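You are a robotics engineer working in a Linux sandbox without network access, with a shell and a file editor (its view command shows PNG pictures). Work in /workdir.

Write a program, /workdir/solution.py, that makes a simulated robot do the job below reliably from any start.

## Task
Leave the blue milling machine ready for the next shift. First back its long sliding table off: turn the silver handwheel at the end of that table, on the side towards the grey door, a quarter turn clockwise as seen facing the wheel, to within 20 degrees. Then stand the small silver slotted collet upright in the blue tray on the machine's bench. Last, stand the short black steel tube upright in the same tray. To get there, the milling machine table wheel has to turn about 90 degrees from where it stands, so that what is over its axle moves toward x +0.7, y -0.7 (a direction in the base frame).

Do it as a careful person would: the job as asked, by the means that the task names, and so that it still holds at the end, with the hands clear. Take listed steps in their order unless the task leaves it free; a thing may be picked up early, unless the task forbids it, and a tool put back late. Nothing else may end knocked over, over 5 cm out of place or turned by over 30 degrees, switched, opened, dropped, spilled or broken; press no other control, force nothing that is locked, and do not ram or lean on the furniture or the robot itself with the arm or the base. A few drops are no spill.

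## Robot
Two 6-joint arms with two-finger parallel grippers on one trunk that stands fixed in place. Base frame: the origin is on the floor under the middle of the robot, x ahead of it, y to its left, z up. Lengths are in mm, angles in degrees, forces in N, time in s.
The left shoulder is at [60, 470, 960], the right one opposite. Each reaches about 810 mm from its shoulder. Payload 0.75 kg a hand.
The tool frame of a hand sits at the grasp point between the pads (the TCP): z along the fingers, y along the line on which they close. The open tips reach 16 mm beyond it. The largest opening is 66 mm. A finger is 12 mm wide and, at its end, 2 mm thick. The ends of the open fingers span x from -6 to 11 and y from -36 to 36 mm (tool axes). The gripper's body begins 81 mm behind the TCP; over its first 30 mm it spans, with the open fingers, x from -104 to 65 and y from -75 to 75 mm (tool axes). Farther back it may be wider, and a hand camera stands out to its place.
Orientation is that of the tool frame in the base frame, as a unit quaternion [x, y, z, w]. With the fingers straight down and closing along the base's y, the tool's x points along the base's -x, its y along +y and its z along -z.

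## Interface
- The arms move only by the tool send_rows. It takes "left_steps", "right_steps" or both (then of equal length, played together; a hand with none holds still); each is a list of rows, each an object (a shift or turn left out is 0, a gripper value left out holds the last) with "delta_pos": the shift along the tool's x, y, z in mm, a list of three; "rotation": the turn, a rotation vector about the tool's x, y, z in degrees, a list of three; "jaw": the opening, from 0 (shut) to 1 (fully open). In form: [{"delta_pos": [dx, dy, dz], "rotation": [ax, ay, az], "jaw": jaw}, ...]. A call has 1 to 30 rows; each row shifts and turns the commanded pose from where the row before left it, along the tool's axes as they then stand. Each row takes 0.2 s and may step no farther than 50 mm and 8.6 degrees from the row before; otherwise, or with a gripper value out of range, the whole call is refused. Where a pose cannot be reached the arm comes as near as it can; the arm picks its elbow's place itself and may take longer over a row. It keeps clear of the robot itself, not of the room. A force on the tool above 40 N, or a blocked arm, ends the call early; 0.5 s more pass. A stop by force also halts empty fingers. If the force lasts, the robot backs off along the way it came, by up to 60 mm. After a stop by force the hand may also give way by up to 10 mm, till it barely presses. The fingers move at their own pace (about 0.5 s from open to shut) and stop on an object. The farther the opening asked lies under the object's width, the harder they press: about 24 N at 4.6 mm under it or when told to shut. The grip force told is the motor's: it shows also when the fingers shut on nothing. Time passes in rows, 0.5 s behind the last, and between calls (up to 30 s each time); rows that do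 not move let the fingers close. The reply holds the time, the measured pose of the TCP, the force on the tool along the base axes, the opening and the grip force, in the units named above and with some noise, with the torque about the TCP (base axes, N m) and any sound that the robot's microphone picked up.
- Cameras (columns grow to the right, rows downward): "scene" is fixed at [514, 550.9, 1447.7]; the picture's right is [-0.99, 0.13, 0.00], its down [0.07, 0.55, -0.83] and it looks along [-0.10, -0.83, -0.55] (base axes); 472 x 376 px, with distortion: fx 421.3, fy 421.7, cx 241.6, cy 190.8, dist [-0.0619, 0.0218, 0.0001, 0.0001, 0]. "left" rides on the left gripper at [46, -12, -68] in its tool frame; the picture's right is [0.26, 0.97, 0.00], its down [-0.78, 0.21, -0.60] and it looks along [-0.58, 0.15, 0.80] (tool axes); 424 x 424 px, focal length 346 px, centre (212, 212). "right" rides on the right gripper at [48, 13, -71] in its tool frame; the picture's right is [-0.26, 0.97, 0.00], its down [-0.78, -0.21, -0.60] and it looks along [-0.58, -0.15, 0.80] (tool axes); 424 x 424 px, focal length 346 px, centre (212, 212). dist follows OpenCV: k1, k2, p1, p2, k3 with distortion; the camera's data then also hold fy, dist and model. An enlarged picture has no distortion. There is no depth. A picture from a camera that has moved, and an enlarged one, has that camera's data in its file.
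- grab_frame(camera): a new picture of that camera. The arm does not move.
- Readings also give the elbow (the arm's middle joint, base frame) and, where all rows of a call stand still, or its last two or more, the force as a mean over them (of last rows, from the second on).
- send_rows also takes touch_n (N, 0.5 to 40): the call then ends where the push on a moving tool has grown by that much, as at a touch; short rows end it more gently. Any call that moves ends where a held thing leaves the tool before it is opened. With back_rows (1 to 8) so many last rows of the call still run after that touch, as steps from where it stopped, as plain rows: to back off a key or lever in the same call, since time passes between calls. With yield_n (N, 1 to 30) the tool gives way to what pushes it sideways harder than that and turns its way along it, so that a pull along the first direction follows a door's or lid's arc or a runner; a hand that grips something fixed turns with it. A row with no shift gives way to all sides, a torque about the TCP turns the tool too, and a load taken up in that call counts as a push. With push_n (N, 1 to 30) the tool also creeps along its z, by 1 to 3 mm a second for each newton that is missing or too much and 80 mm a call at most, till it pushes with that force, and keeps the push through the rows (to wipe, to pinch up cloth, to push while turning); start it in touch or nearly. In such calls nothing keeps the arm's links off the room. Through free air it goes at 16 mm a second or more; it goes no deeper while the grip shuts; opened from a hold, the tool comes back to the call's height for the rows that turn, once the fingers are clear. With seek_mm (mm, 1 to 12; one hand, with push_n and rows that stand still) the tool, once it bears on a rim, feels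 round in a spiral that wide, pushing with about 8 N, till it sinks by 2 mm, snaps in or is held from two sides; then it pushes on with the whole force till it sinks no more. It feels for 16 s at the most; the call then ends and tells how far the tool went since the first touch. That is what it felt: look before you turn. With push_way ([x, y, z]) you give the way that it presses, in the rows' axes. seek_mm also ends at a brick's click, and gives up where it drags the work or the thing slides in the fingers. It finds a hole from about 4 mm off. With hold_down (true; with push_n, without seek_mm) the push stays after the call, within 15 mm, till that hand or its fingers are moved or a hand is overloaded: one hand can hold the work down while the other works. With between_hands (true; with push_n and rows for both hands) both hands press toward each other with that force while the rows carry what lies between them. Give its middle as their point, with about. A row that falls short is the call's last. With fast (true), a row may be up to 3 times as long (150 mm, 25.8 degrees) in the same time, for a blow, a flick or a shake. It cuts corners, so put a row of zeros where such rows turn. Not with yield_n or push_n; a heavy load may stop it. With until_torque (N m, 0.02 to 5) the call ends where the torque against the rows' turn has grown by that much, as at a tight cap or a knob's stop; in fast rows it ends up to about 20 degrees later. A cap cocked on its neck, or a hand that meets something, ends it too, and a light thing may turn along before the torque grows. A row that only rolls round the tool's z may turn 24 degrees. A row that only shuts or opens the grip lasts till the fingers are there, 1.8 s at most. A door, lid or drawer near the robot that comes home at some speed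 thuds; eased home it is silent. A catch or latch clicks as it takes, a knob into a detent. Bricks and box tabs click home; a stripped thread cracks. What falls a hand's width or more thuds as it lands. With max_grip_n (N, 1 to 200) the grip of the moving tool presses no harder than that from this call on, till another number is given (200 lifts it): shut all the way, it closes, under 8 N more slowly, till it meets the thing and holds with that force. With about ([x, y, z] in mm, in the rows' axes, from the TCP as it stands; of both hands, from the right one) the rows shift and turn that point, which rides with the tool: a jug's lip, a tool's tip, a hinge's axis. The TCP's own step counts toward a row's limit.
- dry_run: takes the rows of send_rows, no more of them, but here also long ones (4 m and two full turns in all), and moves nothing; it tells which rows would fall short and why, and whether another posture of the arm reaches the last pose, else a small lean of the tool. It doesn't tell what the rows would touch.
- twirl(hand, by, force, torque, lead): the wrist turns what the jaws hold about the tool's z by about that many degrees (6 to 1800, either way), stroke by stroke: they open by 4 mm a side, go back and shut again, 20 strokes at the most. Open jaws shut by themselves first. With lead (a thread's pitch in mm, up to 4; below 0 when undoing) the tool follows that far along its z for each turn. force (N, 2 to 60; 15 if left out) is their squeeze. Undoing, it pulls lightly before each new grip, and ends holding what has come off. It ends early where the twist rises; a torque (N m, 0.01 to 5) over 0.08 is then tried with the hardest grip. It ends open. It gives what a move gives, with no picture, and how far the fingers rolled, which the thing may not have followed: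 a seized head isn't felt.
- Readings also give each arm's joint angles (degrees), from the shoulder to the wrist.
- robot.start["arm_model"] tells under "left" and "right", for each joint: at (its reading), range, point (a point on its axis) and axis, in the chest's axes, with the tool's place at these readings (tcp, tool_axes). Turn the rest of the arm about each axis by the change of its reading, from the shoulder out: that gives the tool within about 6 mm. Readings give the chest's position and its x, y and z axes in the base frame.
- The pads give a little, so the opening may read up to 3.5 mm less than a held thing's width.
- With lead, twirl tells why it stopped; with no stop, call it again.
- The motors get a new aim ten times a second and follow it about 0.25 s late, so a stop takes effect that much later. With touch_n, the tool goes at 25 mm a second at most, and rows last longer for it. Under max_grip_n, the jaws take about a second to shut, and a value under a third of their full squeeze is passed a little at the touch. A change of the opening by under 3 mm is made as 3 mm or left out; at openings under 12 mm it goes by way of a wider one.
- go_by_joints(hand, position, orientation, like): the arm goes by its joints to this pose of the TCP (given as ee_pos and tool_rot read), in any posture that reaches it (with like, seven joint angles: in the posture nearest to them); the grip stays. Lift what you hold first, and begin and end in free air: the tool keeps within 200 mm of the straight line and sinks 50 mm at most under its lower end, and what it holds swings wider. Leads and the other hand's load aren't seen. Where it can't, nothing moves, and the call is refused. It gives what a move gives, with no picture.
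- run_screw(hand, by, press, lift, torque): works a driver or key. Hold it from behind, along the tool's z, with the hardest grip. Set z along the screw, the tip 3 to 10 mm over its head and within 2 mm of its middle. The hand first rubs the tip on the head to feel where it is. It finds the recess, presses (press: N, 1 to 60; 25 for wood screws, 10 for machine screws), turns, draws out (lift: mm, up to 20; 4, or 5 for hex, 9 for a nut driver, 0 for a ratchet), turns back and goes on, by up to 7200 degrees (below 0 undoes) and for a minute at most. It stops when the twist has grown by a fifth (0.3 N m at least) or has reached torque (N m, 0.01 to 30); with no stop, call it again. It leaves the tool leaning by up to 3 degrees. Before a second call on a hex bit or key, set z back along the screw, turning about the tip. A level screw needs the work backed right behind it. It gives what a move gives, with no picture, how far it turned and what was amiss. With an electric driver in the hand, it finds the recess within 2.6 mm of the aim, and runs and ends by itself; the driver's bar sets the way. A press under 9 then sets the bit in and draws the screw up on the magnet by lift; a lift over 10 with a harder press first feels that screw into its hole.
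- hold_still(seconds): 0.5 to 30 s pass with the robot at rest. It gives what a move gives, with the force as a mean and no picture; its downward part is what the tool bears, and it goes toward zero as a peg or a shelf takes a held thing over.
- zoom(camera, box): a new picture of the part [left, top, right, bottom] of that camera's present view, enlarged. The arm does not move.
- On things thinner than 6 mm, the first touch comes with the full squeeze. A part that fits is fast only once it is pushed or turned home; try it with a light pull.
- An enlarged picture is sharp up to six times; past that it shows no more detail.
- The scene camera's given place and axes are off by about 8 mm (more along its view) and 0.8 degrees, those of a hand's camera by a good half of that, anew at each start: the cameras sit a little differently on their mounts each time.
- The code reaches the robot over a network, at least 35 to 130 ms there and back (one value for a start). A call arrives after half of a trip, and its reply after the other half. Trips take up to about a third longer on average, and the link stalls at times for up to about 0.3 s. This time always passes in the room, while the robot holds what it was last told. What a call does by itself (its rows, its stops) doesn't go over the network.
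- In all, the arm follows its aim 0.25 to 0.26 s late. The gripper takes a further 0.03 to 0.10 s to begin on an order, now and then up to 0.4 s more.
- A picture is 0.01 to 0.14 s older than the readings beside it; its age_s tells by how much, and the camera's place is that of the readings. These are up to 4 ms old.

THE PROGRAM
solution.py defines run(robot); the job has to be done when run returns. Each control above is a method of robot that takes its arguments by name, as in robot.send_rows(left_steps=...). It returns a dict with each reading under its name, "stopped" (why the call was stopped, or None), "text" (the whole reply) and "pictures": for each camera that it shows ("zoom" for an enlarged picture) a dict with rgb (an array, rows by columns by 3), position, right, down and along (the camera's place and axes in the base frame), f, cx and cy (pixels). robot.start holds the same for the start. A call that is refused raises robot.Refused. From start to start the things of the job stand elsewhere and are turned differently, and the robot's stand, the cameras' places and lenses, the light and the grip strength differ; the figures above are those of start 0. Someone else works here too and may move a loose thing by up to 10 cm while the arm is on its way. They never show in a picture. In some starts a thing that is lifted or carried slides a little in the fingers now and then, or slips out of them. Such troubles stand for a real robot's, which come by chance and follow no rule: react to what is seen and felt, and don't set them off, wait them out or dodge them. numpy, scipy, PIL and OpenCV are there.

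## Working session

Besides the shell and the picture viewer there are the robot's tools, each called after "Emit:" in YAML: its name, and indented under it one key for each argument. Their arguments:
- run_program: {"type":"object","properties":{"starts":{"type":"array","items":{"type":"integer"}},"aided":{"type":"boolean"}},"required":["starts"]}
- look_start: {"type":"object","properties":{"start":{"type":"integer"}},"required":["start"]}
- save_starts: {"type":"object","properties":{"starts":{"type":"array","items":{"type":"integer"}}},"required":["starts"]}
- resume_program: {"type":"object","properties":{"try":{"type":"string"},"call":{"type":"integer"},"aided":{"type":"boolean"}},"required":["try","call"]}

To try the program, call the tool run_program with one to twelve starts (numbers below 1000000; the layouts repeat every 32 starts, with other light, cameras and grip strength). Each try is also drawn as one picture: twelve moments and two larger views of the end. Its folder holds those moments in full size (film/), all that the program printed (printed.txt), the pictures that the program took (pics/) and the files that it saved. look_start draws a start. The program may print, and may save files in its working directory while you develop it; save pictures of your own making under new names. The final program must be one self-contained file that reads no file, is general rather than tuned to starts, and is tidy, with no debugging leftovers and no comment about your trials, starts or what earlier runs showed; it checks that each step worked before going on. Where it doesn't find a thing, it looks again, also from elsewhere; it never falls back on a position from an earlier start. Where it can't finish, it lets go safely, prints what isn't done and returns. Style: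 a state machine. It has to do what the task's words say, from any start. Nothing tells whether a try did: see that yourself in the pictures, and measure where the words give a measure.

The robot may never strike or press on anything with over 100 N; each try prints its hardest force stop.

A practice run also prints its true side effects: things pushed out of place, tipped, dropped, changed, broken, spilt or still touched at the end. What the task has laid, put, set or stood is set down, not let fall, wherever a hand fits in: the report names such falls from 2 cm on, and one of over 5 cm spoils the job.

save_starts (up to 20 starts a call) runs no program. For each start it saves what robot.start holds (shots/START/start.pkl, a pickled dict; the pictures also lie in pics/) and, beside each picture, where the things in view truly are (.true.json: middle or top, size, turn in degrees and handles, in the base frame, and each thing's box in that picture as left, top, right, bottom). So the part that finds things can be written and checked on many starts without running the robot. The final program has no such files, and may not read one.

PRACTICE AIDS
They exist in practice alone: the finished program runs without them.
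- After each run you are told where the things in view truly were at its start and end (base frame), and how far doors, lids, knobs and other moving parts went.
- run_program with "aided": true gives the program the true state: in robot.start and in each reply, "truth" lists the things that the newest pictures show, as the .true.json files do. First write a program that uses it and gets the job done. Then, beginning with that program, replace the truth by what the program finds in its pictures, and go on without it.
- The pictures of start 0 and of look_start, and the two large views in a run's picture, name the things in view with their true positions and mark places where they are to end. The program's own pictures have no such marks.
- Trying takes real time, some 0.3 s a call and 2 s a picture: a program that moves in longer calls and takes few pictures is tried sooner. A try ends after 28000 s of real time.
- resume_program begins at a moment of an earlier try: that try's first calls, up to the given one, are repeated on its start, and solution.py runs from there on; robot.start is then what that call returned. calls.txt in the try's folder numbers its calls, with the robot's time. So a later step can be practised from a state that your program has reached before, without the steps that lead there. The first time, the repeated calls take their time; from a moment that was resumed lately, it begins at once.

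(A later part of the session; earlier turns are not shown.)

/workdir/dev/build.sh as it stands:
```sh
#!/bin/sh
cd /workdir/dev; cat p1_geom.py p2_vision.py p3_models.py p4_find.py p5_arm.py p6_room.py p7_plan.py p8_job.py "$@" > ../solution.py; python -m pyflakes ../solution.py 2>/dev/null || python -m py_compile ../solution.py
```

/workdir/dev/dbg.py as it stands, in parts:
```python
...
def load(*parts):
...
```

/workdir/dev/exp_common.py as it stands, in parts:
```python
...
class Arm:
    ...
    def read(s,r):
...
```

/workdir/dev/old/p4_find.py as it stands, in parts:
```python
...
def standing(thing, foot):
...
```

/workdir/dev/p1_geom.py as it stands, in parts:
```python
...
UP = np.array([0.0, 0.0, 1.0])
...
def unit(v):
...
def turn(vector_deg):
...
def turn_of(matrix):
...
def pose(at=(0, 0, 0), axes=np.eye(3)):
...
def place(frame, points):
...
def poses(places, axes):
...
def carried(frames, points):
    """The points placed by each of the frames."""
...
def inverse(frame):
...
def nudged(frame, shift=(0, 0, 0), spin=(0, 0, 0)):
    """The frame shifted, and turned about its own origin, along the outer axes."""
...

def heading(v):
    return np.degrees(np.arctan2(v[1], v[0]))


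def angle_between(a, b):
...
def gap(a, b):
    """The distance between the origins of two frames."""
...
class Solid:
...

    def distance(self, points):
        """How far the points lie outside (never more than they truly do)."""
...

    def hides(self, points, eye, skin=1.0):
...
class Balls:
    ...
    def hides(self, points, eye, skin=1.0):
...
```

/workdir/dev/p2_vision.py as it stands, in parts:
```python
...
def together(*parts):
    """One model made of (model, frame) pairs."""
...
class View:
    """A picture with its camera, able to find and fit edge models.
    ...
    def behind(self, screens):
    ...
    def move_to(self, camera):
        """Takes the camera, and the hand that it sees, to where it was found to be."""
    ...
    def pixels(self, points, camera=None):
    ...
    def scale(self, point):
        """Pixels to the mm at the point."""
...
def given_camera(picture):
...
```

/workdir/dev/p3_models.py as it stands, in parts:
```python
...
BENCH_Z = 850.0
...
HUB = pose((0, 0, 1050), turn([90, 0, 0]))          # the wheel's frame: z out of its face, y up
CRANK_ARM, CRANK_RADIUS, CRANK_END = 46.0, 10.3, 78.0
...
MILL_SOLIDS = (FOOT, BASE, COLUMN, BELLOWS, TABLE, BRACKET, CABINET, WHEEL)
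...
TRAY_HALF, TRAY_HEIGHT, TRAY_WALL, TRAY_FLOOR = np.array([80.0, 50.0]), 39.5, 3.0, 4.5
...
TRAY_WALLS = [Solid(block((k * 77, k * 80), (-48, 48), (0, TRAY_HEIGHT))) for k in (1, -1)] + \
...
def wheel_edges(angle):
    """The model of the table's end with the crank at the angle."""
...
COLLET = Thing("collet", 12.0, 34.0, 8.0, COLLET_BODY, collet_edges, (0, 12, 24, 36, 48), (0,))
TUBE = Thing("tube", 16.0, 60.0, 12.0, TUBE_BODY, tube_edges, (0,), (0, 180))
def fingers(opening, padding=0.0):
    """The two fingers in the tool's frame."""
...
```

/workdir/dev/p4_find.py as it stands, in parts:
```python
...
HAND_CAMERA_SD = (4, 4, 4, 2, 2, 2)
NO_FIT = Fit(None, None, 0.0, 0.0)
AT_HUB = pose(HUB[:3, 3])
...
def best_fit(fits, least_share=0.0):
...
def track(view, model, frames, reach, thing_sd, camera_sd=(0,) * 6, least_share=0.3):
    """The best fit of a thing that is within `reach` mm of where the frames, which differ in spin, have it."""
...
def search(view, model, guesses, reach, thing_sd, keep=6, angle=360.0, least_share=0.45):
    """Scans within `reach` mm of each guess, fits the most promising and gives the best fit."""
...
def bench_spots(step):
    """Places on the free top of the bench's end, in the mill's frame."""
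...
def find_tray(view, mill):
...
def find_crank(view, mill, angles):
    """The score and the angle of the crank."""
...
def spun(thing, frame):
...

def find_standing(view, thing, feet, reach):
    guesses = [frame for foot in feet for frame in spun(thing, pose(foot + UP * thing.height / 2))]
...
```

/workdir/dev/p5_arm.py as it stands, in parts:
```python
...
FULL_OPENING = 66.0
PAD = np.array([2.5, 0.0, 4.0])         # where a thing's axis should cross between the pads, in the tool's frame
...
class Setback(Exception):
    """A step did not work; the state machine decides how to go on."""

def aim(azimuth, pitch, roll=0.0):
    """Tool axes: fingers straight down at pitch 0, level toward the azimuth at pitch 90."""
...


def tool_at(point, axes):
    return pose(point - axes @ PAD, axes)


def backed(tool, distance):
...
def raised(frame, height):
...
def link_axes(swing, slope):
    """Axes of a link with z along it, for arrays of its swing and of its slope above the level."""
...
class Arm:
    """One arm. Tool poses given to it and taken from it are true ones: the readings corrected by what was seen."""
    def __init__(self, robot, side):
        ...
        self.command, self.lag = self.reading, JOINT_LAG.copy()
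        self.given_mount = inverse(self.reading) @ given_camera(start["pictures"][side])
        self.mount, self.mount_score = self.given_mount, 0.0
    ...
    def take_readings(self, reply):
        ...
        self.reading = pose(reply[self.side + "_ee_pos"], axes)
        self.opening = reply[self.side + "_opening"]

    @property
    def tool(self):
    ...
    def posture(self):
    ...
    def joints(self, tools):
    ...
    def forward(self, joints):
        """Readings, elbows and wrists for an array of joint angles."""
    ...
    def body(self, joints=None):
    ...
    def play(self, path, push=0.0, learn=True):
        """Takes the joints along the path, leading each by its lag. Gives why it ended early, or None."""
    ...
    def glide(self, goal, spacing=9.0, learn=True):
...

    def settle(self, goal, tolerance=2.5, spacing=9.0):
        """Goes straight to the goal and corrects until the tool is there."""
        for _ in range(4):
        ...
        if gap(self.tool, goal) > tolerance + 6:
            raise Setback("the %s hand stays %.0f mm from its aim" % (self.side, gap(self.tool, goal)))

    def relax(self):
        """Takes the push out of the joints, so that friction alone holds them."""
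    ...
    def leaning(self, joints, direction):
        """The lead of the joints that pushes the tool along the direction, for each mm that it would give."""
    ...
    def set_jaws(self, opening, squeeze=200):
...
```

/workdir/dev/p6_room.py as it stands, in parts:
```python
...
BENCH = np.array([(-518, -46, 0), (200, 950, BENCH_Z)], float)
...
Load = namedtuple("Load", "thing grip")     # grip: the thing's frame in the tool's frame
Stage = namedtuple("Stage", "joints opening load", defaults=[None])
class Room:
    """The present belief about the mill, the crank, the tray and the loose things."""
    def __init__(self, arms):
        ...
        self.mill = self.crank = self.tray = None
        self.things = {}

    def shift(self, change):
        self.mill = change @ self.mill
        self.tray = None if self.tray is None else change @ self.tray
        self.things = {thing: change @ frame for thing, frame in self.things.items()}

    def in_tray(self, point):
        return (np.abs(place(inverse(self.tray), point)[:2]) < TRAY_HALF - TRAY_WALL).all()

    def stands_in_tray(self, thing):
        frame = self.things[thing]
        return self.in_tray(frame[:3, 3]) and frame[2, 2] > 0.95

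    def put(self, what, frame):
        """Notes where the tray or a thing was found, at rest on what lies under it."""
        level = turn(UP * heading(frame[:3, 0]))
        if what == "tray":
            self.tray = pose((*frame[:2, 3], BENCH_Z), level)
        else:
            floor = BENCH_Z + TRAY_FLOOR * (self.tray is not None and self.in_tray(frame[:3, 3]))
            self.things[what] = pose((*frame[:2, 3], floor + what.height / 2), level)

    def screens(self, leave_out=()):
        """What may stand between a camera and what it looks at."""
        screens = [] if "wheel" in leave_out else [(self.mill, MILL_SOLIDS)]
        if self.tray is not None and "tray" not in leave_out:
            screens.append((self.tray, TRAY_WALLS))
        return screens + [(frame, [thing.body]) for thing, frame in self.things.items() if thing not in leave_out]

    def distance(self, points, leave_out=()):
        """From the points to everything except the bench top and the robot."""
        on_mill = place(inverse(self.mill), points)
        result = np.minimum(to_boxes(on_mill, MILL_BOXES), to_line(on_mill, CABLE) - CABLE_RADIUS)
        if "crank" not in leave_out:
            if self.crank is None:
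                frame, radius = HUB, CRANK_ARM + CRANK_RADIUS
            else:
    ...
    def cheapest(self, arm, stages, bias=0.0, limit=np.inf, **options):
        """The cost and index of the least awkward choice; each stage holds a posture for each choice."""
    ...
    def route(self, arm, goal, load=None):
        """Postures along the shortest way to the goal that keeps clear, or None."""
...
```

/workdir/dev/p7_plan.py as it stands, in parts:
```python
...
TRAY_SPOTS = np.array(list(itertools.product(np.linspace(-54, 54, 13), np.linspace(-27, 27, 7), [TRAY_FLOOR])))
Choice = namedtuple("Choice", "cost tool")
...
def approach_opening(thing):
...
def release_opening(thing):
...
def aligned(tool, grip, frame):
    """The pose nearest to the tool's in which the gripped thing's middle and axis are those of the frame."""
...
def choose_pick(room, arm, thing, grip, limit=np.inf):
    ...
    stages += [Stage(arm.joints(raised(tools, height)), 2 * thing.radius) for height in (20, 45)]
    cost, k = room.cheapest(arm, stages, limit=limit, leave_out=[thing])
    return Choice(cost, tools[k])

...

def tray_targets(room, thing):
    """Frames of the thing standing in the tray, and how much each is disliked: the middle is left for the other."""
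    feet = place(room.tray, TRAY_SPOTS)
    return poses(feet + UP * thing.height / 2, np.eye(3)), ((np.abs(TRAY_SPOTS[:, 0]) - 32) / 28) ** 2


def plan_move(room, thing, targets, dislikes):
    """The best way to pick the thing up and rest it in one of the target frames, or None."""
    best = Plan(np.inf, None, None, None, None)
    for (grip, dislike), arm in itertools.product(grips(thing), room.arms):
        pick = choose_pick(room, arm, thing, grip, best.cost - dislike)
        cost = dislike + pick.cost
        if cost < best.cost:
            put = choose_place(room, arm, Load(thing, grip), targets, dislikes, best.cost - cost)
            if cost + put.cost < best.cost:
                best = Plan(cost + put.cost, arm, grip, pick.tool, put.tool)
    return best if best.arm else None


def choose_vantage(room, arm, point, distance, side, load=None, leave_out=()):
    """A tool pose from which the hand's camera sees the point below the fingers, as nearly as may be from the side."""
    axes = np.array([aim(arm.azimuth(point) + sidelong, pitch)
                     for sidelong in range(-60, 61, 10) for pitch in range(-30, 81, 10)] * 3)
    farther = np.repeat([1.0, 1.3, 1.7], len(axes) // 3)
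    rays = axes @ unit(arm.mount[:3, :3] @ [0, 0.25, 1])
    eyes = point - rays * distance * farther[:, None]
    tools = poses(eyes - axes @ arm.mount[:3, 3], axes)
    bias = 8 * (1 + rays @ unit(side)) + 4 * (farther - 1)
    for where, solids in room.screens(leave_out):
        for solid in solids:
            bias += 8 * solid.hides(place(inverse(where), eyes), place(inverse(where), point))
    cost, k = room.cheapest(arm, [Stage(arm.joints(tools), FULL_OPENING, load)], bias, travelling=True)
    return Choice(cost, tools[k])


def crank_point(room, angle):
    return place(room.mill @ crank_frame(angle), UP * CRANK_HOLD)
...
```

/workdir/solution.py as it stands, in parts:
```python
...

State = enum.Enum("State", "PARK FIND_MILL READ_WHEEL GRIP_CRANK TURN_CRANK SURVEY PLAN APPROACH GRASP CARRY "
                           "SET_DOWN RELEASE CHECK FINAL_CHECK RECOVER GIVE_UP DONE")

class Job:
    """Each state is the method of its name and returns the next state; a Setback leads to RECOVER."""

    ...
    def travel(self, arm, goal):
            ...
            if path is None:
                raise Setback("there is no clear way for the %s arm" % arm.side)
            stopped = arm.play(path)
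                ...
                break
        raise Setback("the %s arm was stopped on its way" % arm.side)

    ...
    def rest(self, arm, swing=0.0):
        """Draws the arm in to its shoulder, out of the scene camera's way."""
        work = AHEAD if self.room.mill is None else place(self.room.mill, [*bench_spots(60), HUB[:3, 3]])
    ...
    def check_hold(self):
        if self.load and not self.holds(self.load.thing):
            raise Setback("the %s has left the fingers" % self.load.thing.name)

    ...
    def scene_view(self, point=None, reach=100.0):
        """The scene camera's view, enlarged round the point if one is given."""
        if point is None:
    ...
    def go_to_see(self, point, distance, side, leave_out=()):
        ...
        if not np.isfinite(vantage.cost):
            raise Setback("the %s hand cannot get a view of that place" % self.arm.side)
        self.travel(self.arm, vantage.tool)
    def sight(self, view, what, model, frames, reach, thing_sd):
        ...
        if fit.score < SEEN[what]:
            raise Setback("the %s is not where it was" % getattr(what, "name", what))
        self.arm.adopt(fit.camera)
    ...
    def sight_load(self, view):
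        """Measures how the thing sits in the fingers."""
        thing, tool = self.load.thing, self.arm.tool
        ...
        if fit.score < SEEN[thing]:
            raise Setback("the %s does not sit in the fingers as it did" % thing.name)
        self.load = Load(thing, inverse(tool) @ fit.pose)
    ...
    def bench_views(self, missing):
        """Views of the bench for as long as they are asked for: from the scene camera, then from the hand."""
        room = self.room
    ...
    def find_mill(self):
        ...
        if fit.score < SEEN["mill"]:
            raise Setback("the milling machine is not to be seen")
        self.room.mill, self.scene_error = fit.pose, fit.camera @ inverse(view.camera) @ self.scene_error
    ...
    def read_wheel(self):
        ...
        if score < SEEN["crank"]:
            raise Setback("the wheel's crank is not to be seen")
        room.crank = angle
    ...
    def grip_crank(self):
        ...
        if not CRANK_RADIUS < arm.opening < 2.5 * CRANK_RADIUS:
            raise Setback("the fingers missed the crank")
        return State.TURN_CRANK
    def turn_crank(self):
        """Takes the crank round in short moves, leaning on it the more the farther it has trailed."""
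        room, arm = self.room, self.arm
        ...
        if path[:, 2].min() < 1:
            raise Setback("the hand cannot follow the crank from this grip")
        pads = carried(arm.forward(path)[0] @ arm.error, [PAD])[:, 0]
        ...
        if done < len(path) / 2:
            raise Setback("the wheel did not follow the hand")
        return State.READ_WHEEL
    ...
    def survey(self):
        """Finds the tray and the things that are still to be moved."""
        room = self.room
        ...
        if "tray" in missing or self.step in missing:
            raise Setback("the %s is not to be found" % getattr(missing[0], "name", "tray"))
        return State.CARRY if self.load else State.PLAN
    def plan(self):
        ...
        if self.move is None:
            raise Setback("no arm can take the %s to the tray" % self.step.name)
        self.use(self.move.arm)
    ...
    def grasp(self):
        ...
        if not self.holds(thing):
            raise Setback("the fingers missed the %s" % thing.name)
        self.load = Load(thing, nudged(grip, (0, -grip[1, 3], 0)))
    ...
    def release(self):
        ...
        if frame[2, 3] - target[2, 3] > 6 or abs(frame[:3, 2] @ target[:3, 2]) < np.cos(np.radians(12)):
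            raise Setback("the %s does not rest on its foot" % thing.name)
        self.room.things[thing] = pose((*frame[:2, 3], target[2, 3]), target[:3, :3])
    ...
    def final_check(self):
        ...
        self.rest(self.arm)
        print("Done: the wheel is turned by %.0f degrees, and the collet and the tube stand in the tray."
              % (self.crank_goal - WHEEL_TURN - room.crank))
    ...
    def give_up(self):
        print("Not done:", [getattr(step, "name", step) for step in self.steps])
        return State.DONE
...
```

View /workdir/view/t.png

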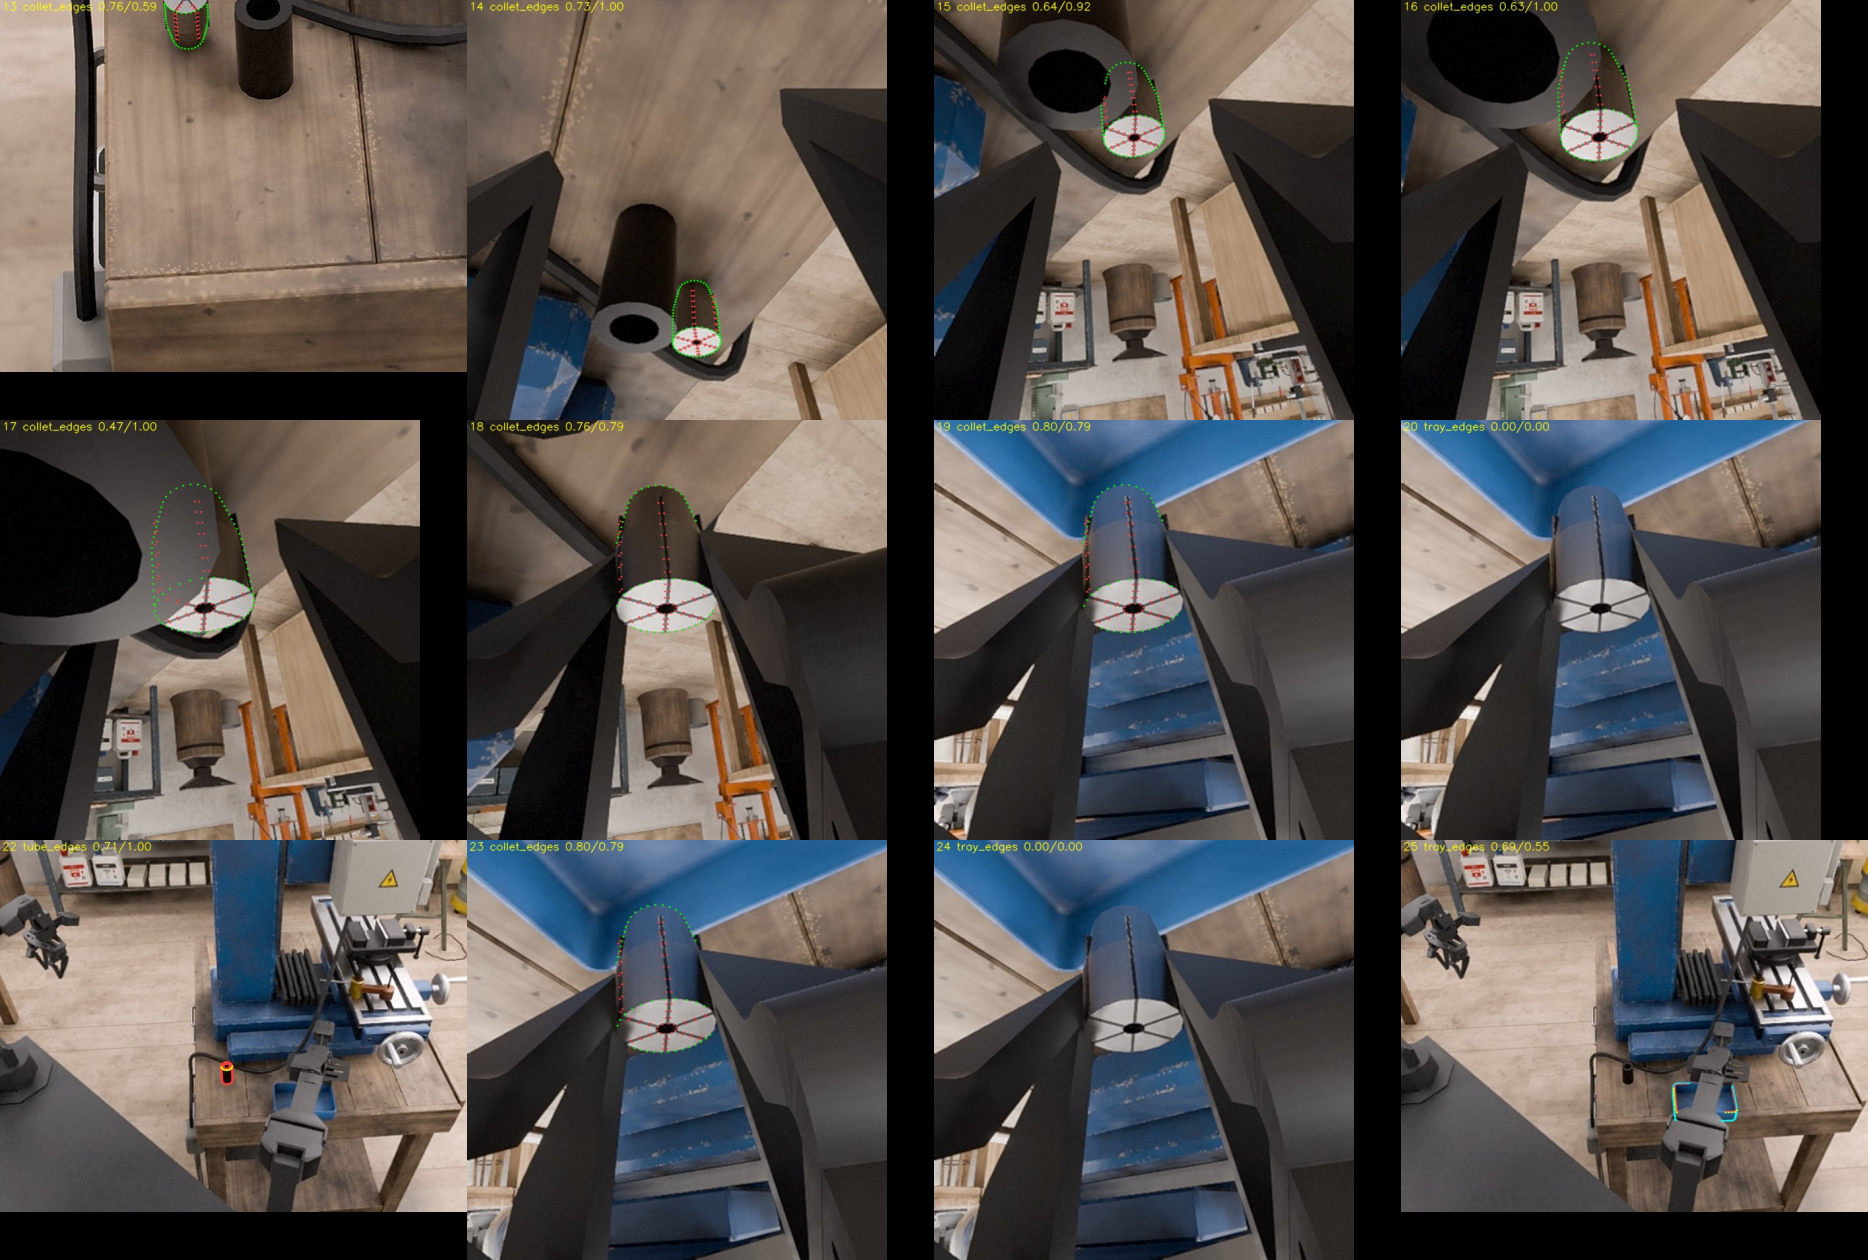

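```bash
cd /workdir/dev && python - <<'EOF'
s=open('p4_find.py').read()
a=s.index('def find_standing(')
s=s[:a]+'''def standing(thing, foot, end=0):
    return pose(foot + UP * thing.height / 2, turn([end, 0, 0]))


def lying(thing, foot, azimuth):
    """The thing on its side, with its top toward the azimuth."""
    return pose(foot + UP * thing.body.corners[:, 0].max(), aim(azimuth, 90))


def find_thing(view, thing, feet, enough):
    """The best fit of the thing near one of the feet's places: upright or, if that scores too little, fallen."""
    guesses = [frame for foot in feet for frame in spun(thing, standing(thing, foot))]
    upright = search(view, thing.edges, guesses, 45, (10, 10, 2, 1, 1, 10), angle=10)
    if upright.score >= enough or view.scale(feet[0]) < 0.8:
        return upright
    guesses = [lying(thing, foot, azimuth) for foot in feet for azimuth in range(0, 360 // len(thing.ends), 15)]
    guesses += [standing(thing, foot, 180) for foot in feet if 180 not in thing.ends]
    rough = search(view, thing.edges, guesses, 45, (10, 10, 2, 4, 4, 8), keep=12, angle=20)
    if rough.pose is None:
        return upright
    return best_fit([upright, track(view, thing.edges, spun(thing, rough.pose), 3, (5, 5, 2, 4, 4, 4))])
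'''
open('p4_find.py','w').write(s)

s=open('p5_arm.py').read()
a=s.index('def aim('); b=s.index('def tool_at(')
aim=s[a:b]; s=s[:a]+s[b:]
s=s.replace('''        self.opening = reply[self.side + "_opening"]
''','''        self.opening = reply[self.side + "_opening"]
        self.gripping = self.opening > 3 and reply[self.side + "_grasp_force"] > 4
''')
open('p5_arm.py','w').write(s)
s=open('p1_geom.py').read()
s=s.replace('def heading(v)','''def aim(azimuth, pitch):
    """Axes whose z points straight down at pitch 0, and level toward the azimuth at pitch 90."""
    return turn([0, 0, azimuth]) @ turn([0, 180 - pitch, 0])


def heading(v)''')
open('p1_geom.py','w').write(s)

s=open('p6_room.py').read()
a=s.index('    def shift(self'); b=s.index('    def distance(self')
s=s[:a]+'''    def shift(self, change):
        self.mill, self.scene_error = change @ self.mill, change @ self.scene_error
        self.tray = None if self.tray is None else change @ self.tray
        self.things = {thing: change @ frame for thing, frame in self.things.items()}

    def in_tray(self, point):
        return self.tray is not None and (np.abs(place(inverse(self.tray), point)[:2]) < TRAY_HALF).all()

    def stands_in_tray(self, thing):
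        frame = self.things[thing]
        return self.in_tray(frame[:3, 3]) and max(frame[2, 2] * np.cos(np.radians(thing.ends))) > 0.95

    def put(self, what, frame, eye):
        """Notes where the tray or a thing was seen from the eye, and rests it on what lies under it."""
        at, level = frame[:3, 3], turn(UP * heading(frame[:3, 0]))
        if what == "tray":
            self.tray = pose((*at[:2], BENCH_Z), level)
            return
        axes = frame[:3, :3] if abs(frame[2, 2]) < 0.9 else level @ turn([180 * (frame[2, 2] < 0), 0, 0])
        height = BENCH_Z + TRAY_FLOOR * self.in_tray(at) - (what.body.corners @ axes[2]).min()
        self.things[what] = pose(at + (eye - at) * (height - at[2]) / (eye - at)[2], axes)

    def screens(self, leave_out=()):
        """What may stand between a camera and what it looks at."""
        screens = [] if "wheel" in leave_out else [(self.mill, MILL_SOLIDS)]
        if self.tray is not None and "tray" not in leave_out:
            screens.append((self.tray, TRAY_WALLS))
        return screens + [(frame, [thing.body]) for thing, frame in self.things.items() if thing not in leave_out]

    def hidden(self, point, eyes, leave_out=()):
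        """Whether the point is hidden from each of the eyes."""
        return np.any([solid.hides(place(inverse(where), eyes), place(inverse(where), point))
                       for where, solids in self.screens(leave_out) for solid in solids], axis=0)

'''+s[b:]
s=s.replace('''        self.things = {}
''','''        self.things = {}
        self.scene_error = np.eye(4)        # takes the scene camera from its given place to its true one
''')
open('p6_room.py','w').write(s)

s=open('p7_plan.py').read()
s=s.replace('''    cost, k = room.cheapest(arm, stages, limit=limit, leave_out=[thing])
''','''    blind = room.hidden(room.things[thing][:3, 3], carried(backed(tools, 30), [arm.mount[:3, 3]])[:, 0], [thing])
    cost, k = room.cheapest(arm, stages, 2.0 * blind, limit, leave_out=[thing])
''')
a=s.index('def tray_targets'); b=s.index('def plan_move')
s=s[:a]+'''def tray_targets(room, thing):
    """Frames of the thing standing in the tray, and how much each is disliked: the middle is left for the other."""
    frames = [standing(thing, foot) for foot in place(room.tray, TRAY_SPOTS)]
    return np.array(frames), ((np.abs(TRAY_SPOTS[:, 0]) - 32) / 28) ** 2


def bench_targets(room, thing):
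    """Frames on the bench from which the thing can be taken anew: standing, or else lying with its top to an arm."""
    frames, dislikes = [], []
    for spot in bench_spots(35):
        foot = place(room.mill, spot)
        if (spot[:2] > BENCH[0, :2] + 55).all() and not room.in_tray(foot):
            arm = min(room.arms, key=lambda arm: np.linalg.norm(foot - arm.shoulder))
            cramped = 4 * np.exp(-room.distance(foot + UP * 30, [thing]) / 60)
            frames += [standing(thing, foot), lying(thing, foot, arm.azimuth(foot) + 180)]
            dislikes += [cramped, cramped + 8]
    return np.array(frames), np.array(dislikes)


'''+s[b:]
a=s.index('def choose_vantage'); b=s.index('def crank_point')
s=s[:a]+'''def choose_vantage(room, arm, point, distance, side, load=None, leave_out=()):
    """A tool pose from which the hand's camera sees the point, as nearly as may be from the given side."""
    sidelong, pitch, farther, row = np.array(list(itertools.product(
        range(-60, 61, 10), range(-30, 81, 10), (1.0, 1.3, 1.7), (-0.3,) if load else (-0.2, 0.2)))).T
    axes = link_axes(arm.azimuth(point) + sidelong, pitch - 90)
    rays = (axes @ unit(arm.mount[:3, 2] + row[:, None] * arm.mount[:3, 1])[..., None])[..., 0]
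    eyes = point - rays * distance * farther[:, None]
    tools = poses(eyes - axes @ arm.mount[:3, 3], axes)
    bias = 8 * (1 + rays @ unit(side)) + 4 * (farther - 1) + 3 * row + 8 * room.hidden(point, eyes, leave_out)
    cost, k = room.cheapest(arm, [Stage(arm.joints(tools), FULL_OPENING, load)], bias, travelling=True)
    return Choice(cost, tools[k])


'''+s[b:]
open('p7_plan.py','w').write(s)
EOF
cat > p8_job.py <<'EOF'


# ---------------------------------------------------------------- the job, as a state machine

WHEEL_TURN = -90.0                      # clockwise as seen facing the wheel
WHEEL_TOLERANCE, LONGEST_STROKE = 7.0, 54.0
CRANK_SQUEEZE = 12.0
REST = np.array([220.0, 0.0, 140.0])    # where a resting hand is, from its shoulder
AHEAD = np.array(list(itertools.product(range(400, 851, 90), range(-500, 201, 100), (850, 1050))), float)
MILL_SEEN, WHEEL_SEEN, SEEN, FOUND = 0.33, 0.35, 0.4, 0.52      # least scores: of what is expected, or searched for
MOST_SETBACKS = 8                       # for one step of the job

State = enum.Enum("State", "PARK FIND_MILL READ_WHEEL GRIP_CRANK TURN_CRANK SURVEY PLAN APPROACH GRASP CARRY "
                           "SET_DOWN RELEASE CHECK FINAL_CHECK RECOVER GIVE_UP DONE")


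def name_of(what):
    return getattr(what, "name", what)


class Job:
    """Each state is the method of its name and returns the next state; a Setback leads to RECOVER."""

    def __init__(self, robot):
        self.robot = robot
        self.arms = [Arm(robot, "right"), Arm(robot, "left")]
        self.arm = self.arms[0]
        self.room = Room(self.arms)
        self.overview = View(robot.start["pictures"]["scene"])
        self.steps = ["wheel", COLLET, TUBE]
        self.crank_goal = self.stroke_end = self.move = self.load = self.target = None
        self.setbacks = Counter()

    def run(self):
        state = State.PARK
        while state is not State.DONE:
            try:
                state = getattr(self, state.name.lower())()
            except (Setback, self.robot.Refused) as trouble:
                print("%s: %s" % (state.name, trouble))
                self.setbacks[self.step] += 1
                state = State.RECOVER if self.setbacks[self.step] <= MOST_SETBACKS else State.GIVE_UP

    @property
    def step(self):
        return self.steps[0] if self.steps else None

    # ---- moving

    def use(self, arm):
        if arm is not self.arm:
            self.rest(self.arm)
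            self.arm = arm

    def travel(self, arm, goal):
        for _ in range(4):
            if gap(arm.tool, goal) < 8 and np.linalg.norm(turn_of(goal[:3, :3].T @ arm.tool[:3, :3])) < 3:
                return
            if self.room.mill is None:
                path = arm.swing(arm.posture, arm.joints(goal)[0])
            else:
                path = self.room.route(arm, goal, self.load if arm is self.arm else None)
            if path is None:
                raise Setback("there is no clear way for the %s arm" % arm.side)
            stopped = arm.play(path)
            self.check_hold()
            if not stopped:
                return
            if arm.posture[2] > 45:
                break
        raise Setback("the %s arm was stopped on its way" % arm.side)

    def settle(self, goal, tolerance):
        """Goes straight to the goal and corrects until the tool is there."""
        for _ in range(4):
            if gap(self.arm.tool, goal) < tolerance:
                return
            self.arm.glide(goal)
            self.check_hold()
        if gap(self.arm.tool, goal) > tolerance + 6:
            raise Setback("the %s hand stays %.0f mm from its aim" % (self.arm.side, gap(self.arm.tool, goal)))

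    def lower(self, tool, deepest):
        """Goes down from the tool pose until the hand stays behind its aim because the load is borne."""
        for depth in np.arange(1, deepest, 4):
            goal = raised(tool, -depth)
            stopped = self.arm.glide(goal, 4, learn=False)
            self.check_hold()
            if not stopped and depth > 1 and self.arm.tool[2, 3] - goal[2, 3] > 5:
                return
        raise Setback("the %s does not come to rest" % self.load.thing.name)

    def let_go(self, opening):
        """Opens the fingers that far if they grip something, and draws them back."""
        self.load = None
        if self.arm.gripping:
            self.arm.relax()
            self.arm.set_jaws(opening)
        self.settle(backed(self.arm.tool, 65), 10)
        if self.arm.opening < FULL_OPENING - 3:
            self.arm.set_jaws(FULL_OPENING)

    def rest(self, arm, swing=0.0):
        """Draws the arm in to its shoulder, out of the scene camera's way."""
        work = AHEAD if self.room.mill is None else place(self.room.mill, [*bench_spots(60), HUB[:3, 3]])
        tools = [pose(arm.shoulder + turn(UP * azimuth) @ REST, aim(azimuth, 0))
                 for azimuth in (arm.first_azimuth + swing, arm.first_azimuth / 2 + swing, swing)]
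        hidden = [arm.body(arm.joints(tool)).hides(work, self.overview.camera[:3, 3]).mean() for tool in tools]
        self.travel(arm, tools[np.argmin(np.round(hidden, 1))])

    def holds(self, thing):
        return -8 < self.arm.opening - 2 * thing.radius < 4

    def check_hold(self):
        if self.load and not self.holds(self.load.thing):
            raise Setback("the %s has left the fingers" % self.load.thing.name)

    # ---- looking

    def scene_view(self, point=None):
        """The scene camera's view, enlarged round the point if one is given."""
        if point is None:
            picture = self.robot.grab_frame(camera="scene")["pictures"]["scene"]
        else:
            size, seen_at = self.overview.size, place(inverse(self.room.scene_error), point)
            half = size / size[1] * min(110 * self.overview.scale(seen_at), size[1] / 4)
            middle = np.clip(self.overview.pixels(seen_at), half, size - half)
            box = [int(round(edge)) for edge in (*(middle - half), *(middle + half))]
            picture = self.robot.zoom(camera="scene", box=box)["pictures"]["zoom"]
        arms = [(np.eye(4), [arm.body() for arm in self.arms])]
        return View(picture, self.room.scene_error @ given_camera(picture), arms)

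    def hand_view(self):
        return self.arm.view(self.arm.picture())

    def go_to_see(self, point, distance, side, leave_out=()):
        vantage = choose_vantage(self.room, self.arm, point, distance, side, self.load, leave_out)
        if not np.isfinite(vantage.cost):
            raise Setback("the %s hand cannot get a view of that place" % self.arm.side)
        self.travel(self.arm, vantage.tool)

    def adopt(self, view, fit, frame):
        """Learns where the hand is, and shifts the whole room, from the fit of something expected in the frame."""
        self.arm.adopt(fit.camera)
        view.move_to(fit.camera)
        self.room.shift(pose((fit.pose - frame)[:3, 3]))

    def sight_wheel(self, reach, close=True):
        room, view = self.room, self.hand_view()
        model, hub = together((wheel_edges(room.crank) if close else mill_edges, inverse(AT_HUB))), room.mill @ AT_HUB
        fit = track(view, model, [hub], reach, (reach / 4, reach / 4, 0, 0, 0, 0), HAND_CAMERA_SD, 0.12)
        if fit.score < WHEEL_SEEN:
            raise Setback("the wheel is not where it was")
        self.adopt(view, fit, hub)
        return view

    def sight_thing(self, view, thing, reach):
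        frame = self.room.things[thing]
        fallen = 4 * (abs(frame[2, 2]) < 0.9)
        fit = track(view.behind(self.room.screens([thing])), thing.edges, spun(thing, frame), reach,
                    (reach / 4, reach / 4, 0, fallen, fallen, 6), HAND_CAMERA_SD)
        if fit.score < SEEN:
            raise Setback("the %s is not where it was" % thing.name)
        self.adopt(view, fit, frame)
        self.room.things[thing] = fit.pose

    def sight_tray(self, view, reach):
        """Finds the tray again, if enough of it is in the hand's view."""
        fit = track(view.behind(self.room.screens(["tray"])), tray_edges, [self.room.tray], reach,
                    (reach / 4, reach / 4, 0, 0, 0, 0), HAND_CAMERA_SD, 0.07)
        if fit.score >= SEEN:
            self.adopt(view, fit, self.room.tray)
        elif fit is not NO_FIT:
            raise Setback("the tray is not where it was")

    def sight_load(self, view):
        """Measures how the thing sits in the fingers."""
        thing, tool = self.load.thing, self.arm.tool
        fit = track(view.behind([]), thing.edges, spun(thing, tool @ self.load.grip), 10, (4, 4, 4, 6, 6, 6))
        if fit.score < SEEN:
            raise Setback("the %s does not sit in the fingers as it did" % thing.name)
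        self.load = Load(thing, inverse(tool) @ fit.pose)
        self.room.things[thing] = fit.pose

    def bench_views(self, missing, hints):
        """Views of the bench for as long as they are asked for: from the scene camera, then from the hand."""
        yield self.scene_view()
        tiles = list(place(self.room.mill, bench_spots(150)))
        for point in [hints[what] for what in missing if what in hints] + tiles:
            yield self.scene_view(point)
        for point in [hints[what] for what in missing if what in hints] + tiles:
            if np.isfinite(choose_vantage(self.room, self.arm, point, 270, UP, self.load, missing).cost):
                self.go_to_see(point, 270, UP, missing)
                yield self.hand_view()

    # ---- states: getting ready

    def park(self):
        for arm in self.arms:
            arm.view(self.robot.start["pictures"][arm.side])
            for swing in (0, -15, 15):
                self.rest(arm, swing)
                arm.view(arm.picture())
                if arm.mount_score >= 0.7:
                    break
        return State.FIND_MILL

    def find_mill(self):
        room, view = self.room, self.scene_view()
        fit = find_mill(view, [arm.shoulder for arm in self.arms])
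        if fit.score < MILL_SEEN:
            raise Setback("the milling machine is not to be seen")
        room.mill, room.scene_error = fit.pose, fit.camera @ inverse(view.camera) @ room.scene_error
        return State.READ_WHEEL

    # ---- states: the wheel

    def read_wheel(self):
        room = self.room
        hub, front = place(room.mill, HUB[:3, 3] - [0, 30, 0]), room.mill[:3, :3] @ [-0.4, -1, 0.4]
        self.use(min(self.arms, key=lambda arm: choose_vantage(room, arm, hub, 230, front).cost))
        self.go_to_see(hub, 230, front)
        view = self.sight_wheel(45, close=False)
        angles = np.arange(-180.0, 180) if room.crank is None else room.crank + np.arange(-70.0, 71)
        score, angle = find_crank(view.behind(room.screens()), room.mill, angles)
        if score < SEEN:
            raise Setback("the wheel's crank is not to be seen")
        room.crank = angle
        if self.crank_goal is None:
            self.crank_goal = angle + WHEEL_TURN
        left = self.crank_goal - angle
        if abs(left) < WHEEL_TOLERANCE + self.setbacks["wheel"]:
            self.steps.remove("wheel")
            return State.SURVEY
        self.stroke_end = angle + left / np.ceil(abs(left) / LONGEST_STROKE)
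        return State.GRIP_CRANK

    def grip_crank(self):
        room = self.room
        arm, hold = plan_stroke(room, self.arms, self.stroke_end)
        self.use(arm)
        self.travel(arm, backed(hold, 60))
        self.sight_wheel(20)
        hold = inverse(room.mill) @ plan_stroke(room, [arm], self.stroke_end)[1]
        self.travel(arm, room.mill @ backed(hold, 60))
        self.settle(room.mill @ backed(hold, 25), 6)
        self.sight_wheel(10)
        self.settle(room.mill @ hold, 3)
        arm.set_jaws(0, CRANK_SQUEEZE)
        if not CRANK_RADIUS < arm.opening < 2.5 * CRANK_RADIUS:
            raise Setback("the fingers missed the crank")
        return State.TURN_CRANK

    def turn_crank(self):
        """Takes the crank round in short moves, leaning on it the more the farther it has trailed."""
        room, arm = self.room, self.arm
        angles = np.linspace(room.crank, self.stroke_end, int(abs(self.stroke_end - room.crank) / 1.5) + 2)
        whole = crank_paths(room, arm, arm.posture[None], angles)[:, 0]
        pads = carried(arm.forward(whole)[0] @ arm.error, [PAD])[:, 0]
        done, push, brace = 0, 6.0, 0.1
        for _ in range(14):
            ahead = min(done + 8, len(angles) - 1)
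            path = crank_paths(room, arm, arm.posture[None], np.linspace(angles[done], angles[ahead], 4))[1:, 0]
            if min(whole[:, 2].min(), path[:, 2].min()) < 1:
                raise Setback("the hand cannot follow the crank from this grip")
            way = unit(crank_point(room, angles[ahead]) - crank_point(room, angles[done]))
            stopped = arm.play(path - [0, 0, brace, 0, 0, 0], push * arm.leaning(path[-1], way), learn=False)
            done = np.argmin(np.linalg.norm(pads - place(arm.tool, PAD), axis=1))
            if done >= len(angles) - 3 or not arm.gripping:
                break
            if stopped:
                brace += 0.25
            else:
                push = np.clip(push + 0.7 * (ahead - done) * np.linalg.norm(pads[1] - pads[0]), 0, 35)
        room.crank = angles[done]
        self.let_go(FULL_OPENING)
        if done < len(angles) / 2:
            raise Setback("the wheel did not follow the hand")
        return State.READ_WHEEL

    # ---- states: the loose things

    def survey(self):
        """Finds the tray and the things that are still to be moved."""
        room = self.room
        missing = ["tray"] + self.steps[bool(self.load):]
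        hints = {thing: frame[:3, 3] for thing, frame in room.things.items()}
        if not self.load:
            self.rest(self.arm)
        for view in self.bench_views(missing, hints):
            for what in list(missing):
                view.behind(room.screens(missing))
                if what == "tray":
                    fit = find_tray(view, room.mill)
                else:
                    fit = find_thing(view, what, place(room.mill, bench_spots(70)), FOUND)
                if fit.score >= FOUND:
                    room.put(what, fit.pose, view.camera[:3, 3])
                    missing.remove(what)
                elif fit.score >= SEEN or what not in hints and fit is not NO_FIT:
                    hints[what] = fit.pose[:3, 3]
            if not missing:
                break
        if "tray" in missing or self.step in missing:
            raise Setback("the %s is not to be found" % name_of(missing[0]))
        return State.CARRY if self.load else State.PLAN

    def plan(self):
        room, thing = self.room, self.step
        self.move = plan_move(room, thing, *tray_targets(room, thing)) \
            or plan_move(room, thing, *bench_targets(room, thing))
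        if self.move is None:
            raise Setback("no arm can take the %s" % thing.name)
        self.use(self.move.arm)
        return State.APPROACH

    def pick_pose(self):
        return aligned(self.move.pick, self.move.grip, self.room.things[self.step])

    def approach(self):
        thing, middle = self.step, self.room.things[self.step][:3, 3]
        self.go_to_see(middle, 200, unit(place(self.move.pick, self.arm.mount[:3, 3]) - middle) + UP, [thing])
        self.sight_thing(self.hand_view(), thing, 22 + 3 * self.setbacks[thing])
        pick = choose_pick(self.room, self.arm, thing, self.move.grip)
        if not np.isfinite(pick.cost):
            raise Setback("the %s cannot be taken as planned" % thing.name)
        self.move = self.move._replace(pick=pick.tool)
        return State.GRASP

    def grasp(self):
        thing, arm = self.step, self.arm
        self.travel(arm, backed(self.pick_pose(), 70))
        arm.set_jaws(approach_opening(thing))
        self.sight_thing(self.hand_view(), thing, 15)
        for back, tolerance in ((32, 3), (0, 2)):
            self.settle(backed(self.pick_pose(), back), tolerance)
            self.sight_thing(self.hand_view(), thing, 8)
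        self.settle(self.pick_pose(), 2.5)
        grip = inverse(arm.tool) @ self.room.things[thing]
        arm.set_jaws(0)
        if not self.holds(thing):
            raise Setback("the fingers missed the %s" % thing.name)
        self.load = Load(thing, nudged(grip, (0, -grip[1, 3], 0)))
        self.settle(raised(arm.tool, 45), 10)
        return State.CARRY

    def carry(self):
        room, thing = self.room, self.step
        self.sight_load(self.hand_view())
        for targets in (tray_targets, bench_targets):
            choice = choose_place(room, self.arm, self.load, *targets(room, thing))
            if np.isfinite(choice.cost):
                self.move = self.move._replace(place=choice.tool)
                self.target = inverse(room.mill) @ choice.tool @ self.load.grip
                self.travel(self.arm, raised(choice.tool, 55))
                return State.SET_DOWN
        raise Setback("the %s cannot be set down from this grip" % thing.name)

    def place_pose(self):
        return aligned(self.move.place, self.load.grip, self.room.mill @ self.target)

    def set_down(self):
        room, grip = self.room, self.load.grip
        view = self.scene_view().behind(room.screens(["tray", self.step]))
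        fit = track(view, tray_edges, [room.tray], 5, (2, 2, 1, 0, 0, 1), least_share=0.25)
        if fit is not NO_FIT and fit.score < SEEN:
            raise Setback("the tray is not where it was")
        for height, reach in ((28, 16), (8, 8), (0, 6)):
            view = self.hand_view()
            self.sight_load(view)
            if gap(grip, self.load.grip) > 4 or angle_between(grip[:3, 2], self.load.grip[:3, 2]) > 7:
                raise Setback("the %s has slid in the fingers" % self.step.name)
            self.sight_tray(view, reach)
            if height:
                self.settle(raised(self.place_pose(), height), 2.5)
        self.lower(self.place_pose(), 22)
        return State.RELEASE

    def release(self):
        room, thing, view = self.room, self.step, self.hand_view()
        self.sight_load(view)
        self.sight_tray(view, 6)
        frame, target = self.arm.tool @ self.load.grip, room.mill @ self.target
        if frame[2, 3] - target[2, 3] > 12 or angle_between(frame[:3, 2], target[:3, 2]) > 13:
            raise Setback("the %s does not rest on its foot" % thing.name)
        room.things[thing] = pose((*frame[:2, 3], target[2, 3]), target[:3, :3])
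        self.let_go(release_opening(thing))
        return State.CHECK

    def check(self):
        view = self.hand_view()
        self.sight_tray(view, 12)
        self.sight_thing(view, self.step, 12)
        if self.room.stands_in_tray(self.step):
            self.steps.pop(0)
        return State.SURVEY if self.steps else State.FINAL_CHECK

    def final_check(self):
        room = self.room
        self.go_to_see(room.tray[:3, 3] + UP * 20, 230, UP, room.things)
        view = self.hand_view()
        self.sight_tray(view, 25)
        for thing in (COLLET, TUBE):
            self.sight_thing(view, thing, 12)
        self.rest(self.arm)
        print("Done: the wheel is turned by %.0f degrees, and the collet and the tube stand in the tray."
              % (self.crank_goal - WHEEL_TURN - room.crank))
        return State.DONE

    # ---- states: trouble

    def recover(self):
        arm = self.arm
        if self.room.mill is None:
            return State.FIND_MILL
        if self.load and self.holds(self.load.thing):
            self.settle(raised(arm.tool, max(BENCH_Z + 85 - arm.tool[2, 3], 0)), 10)
            return State.SURVEY
        if arm.opening < FULL_OPENING - 3:
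            self.let_go(arm.opening + 16)
        return State.READ_WHEEL if self.step == "wheel" else State.SURVEY if self.steps else State.FINAL_CHECK

    def give_up(self):
        print("Not done:", [name_of(step) for step in self.steps])
        return State.DONE


def run(robot):
    Job(robot).run()
EOF
python - <<'EOF'
s=open('/workdir/dev/p5_arm.py').read()
a=s.index('    def settle(self'); b=s.index('    def relax(self')
s=s[:a]+s[b:]
open('/workdir/dev/p5_arm.py','w').write(s)
EOF
./build.sh log.py; python t8.py t 6 22
```

```text
6
    collet 4.5 r lean 25/13 pick [ 35.  18.  64. -48.] cl9 place [ 85.  17.  39. -38.] cl20 at [27. -9.] t1.3
    tube 0.9 r lean 25/17 pick [60. -3. 48.  6.] cl38 place [ 74.  26.  56. -71.] cl19 at [-27.   0.] t1.1
22
    collet 4.5 r lean 45/13 pick [34.  2. 34. -3.] cl21 place [38. -6. 32.  8.] cl14 at [-27.  18.] t1.6
    tube 15.1 r lean 55/22 pick [ 31. -43.  37.  55.] cl-0 place [ 47. -54.  37.  71.] cl16 at [36.  9.] t0.6
```

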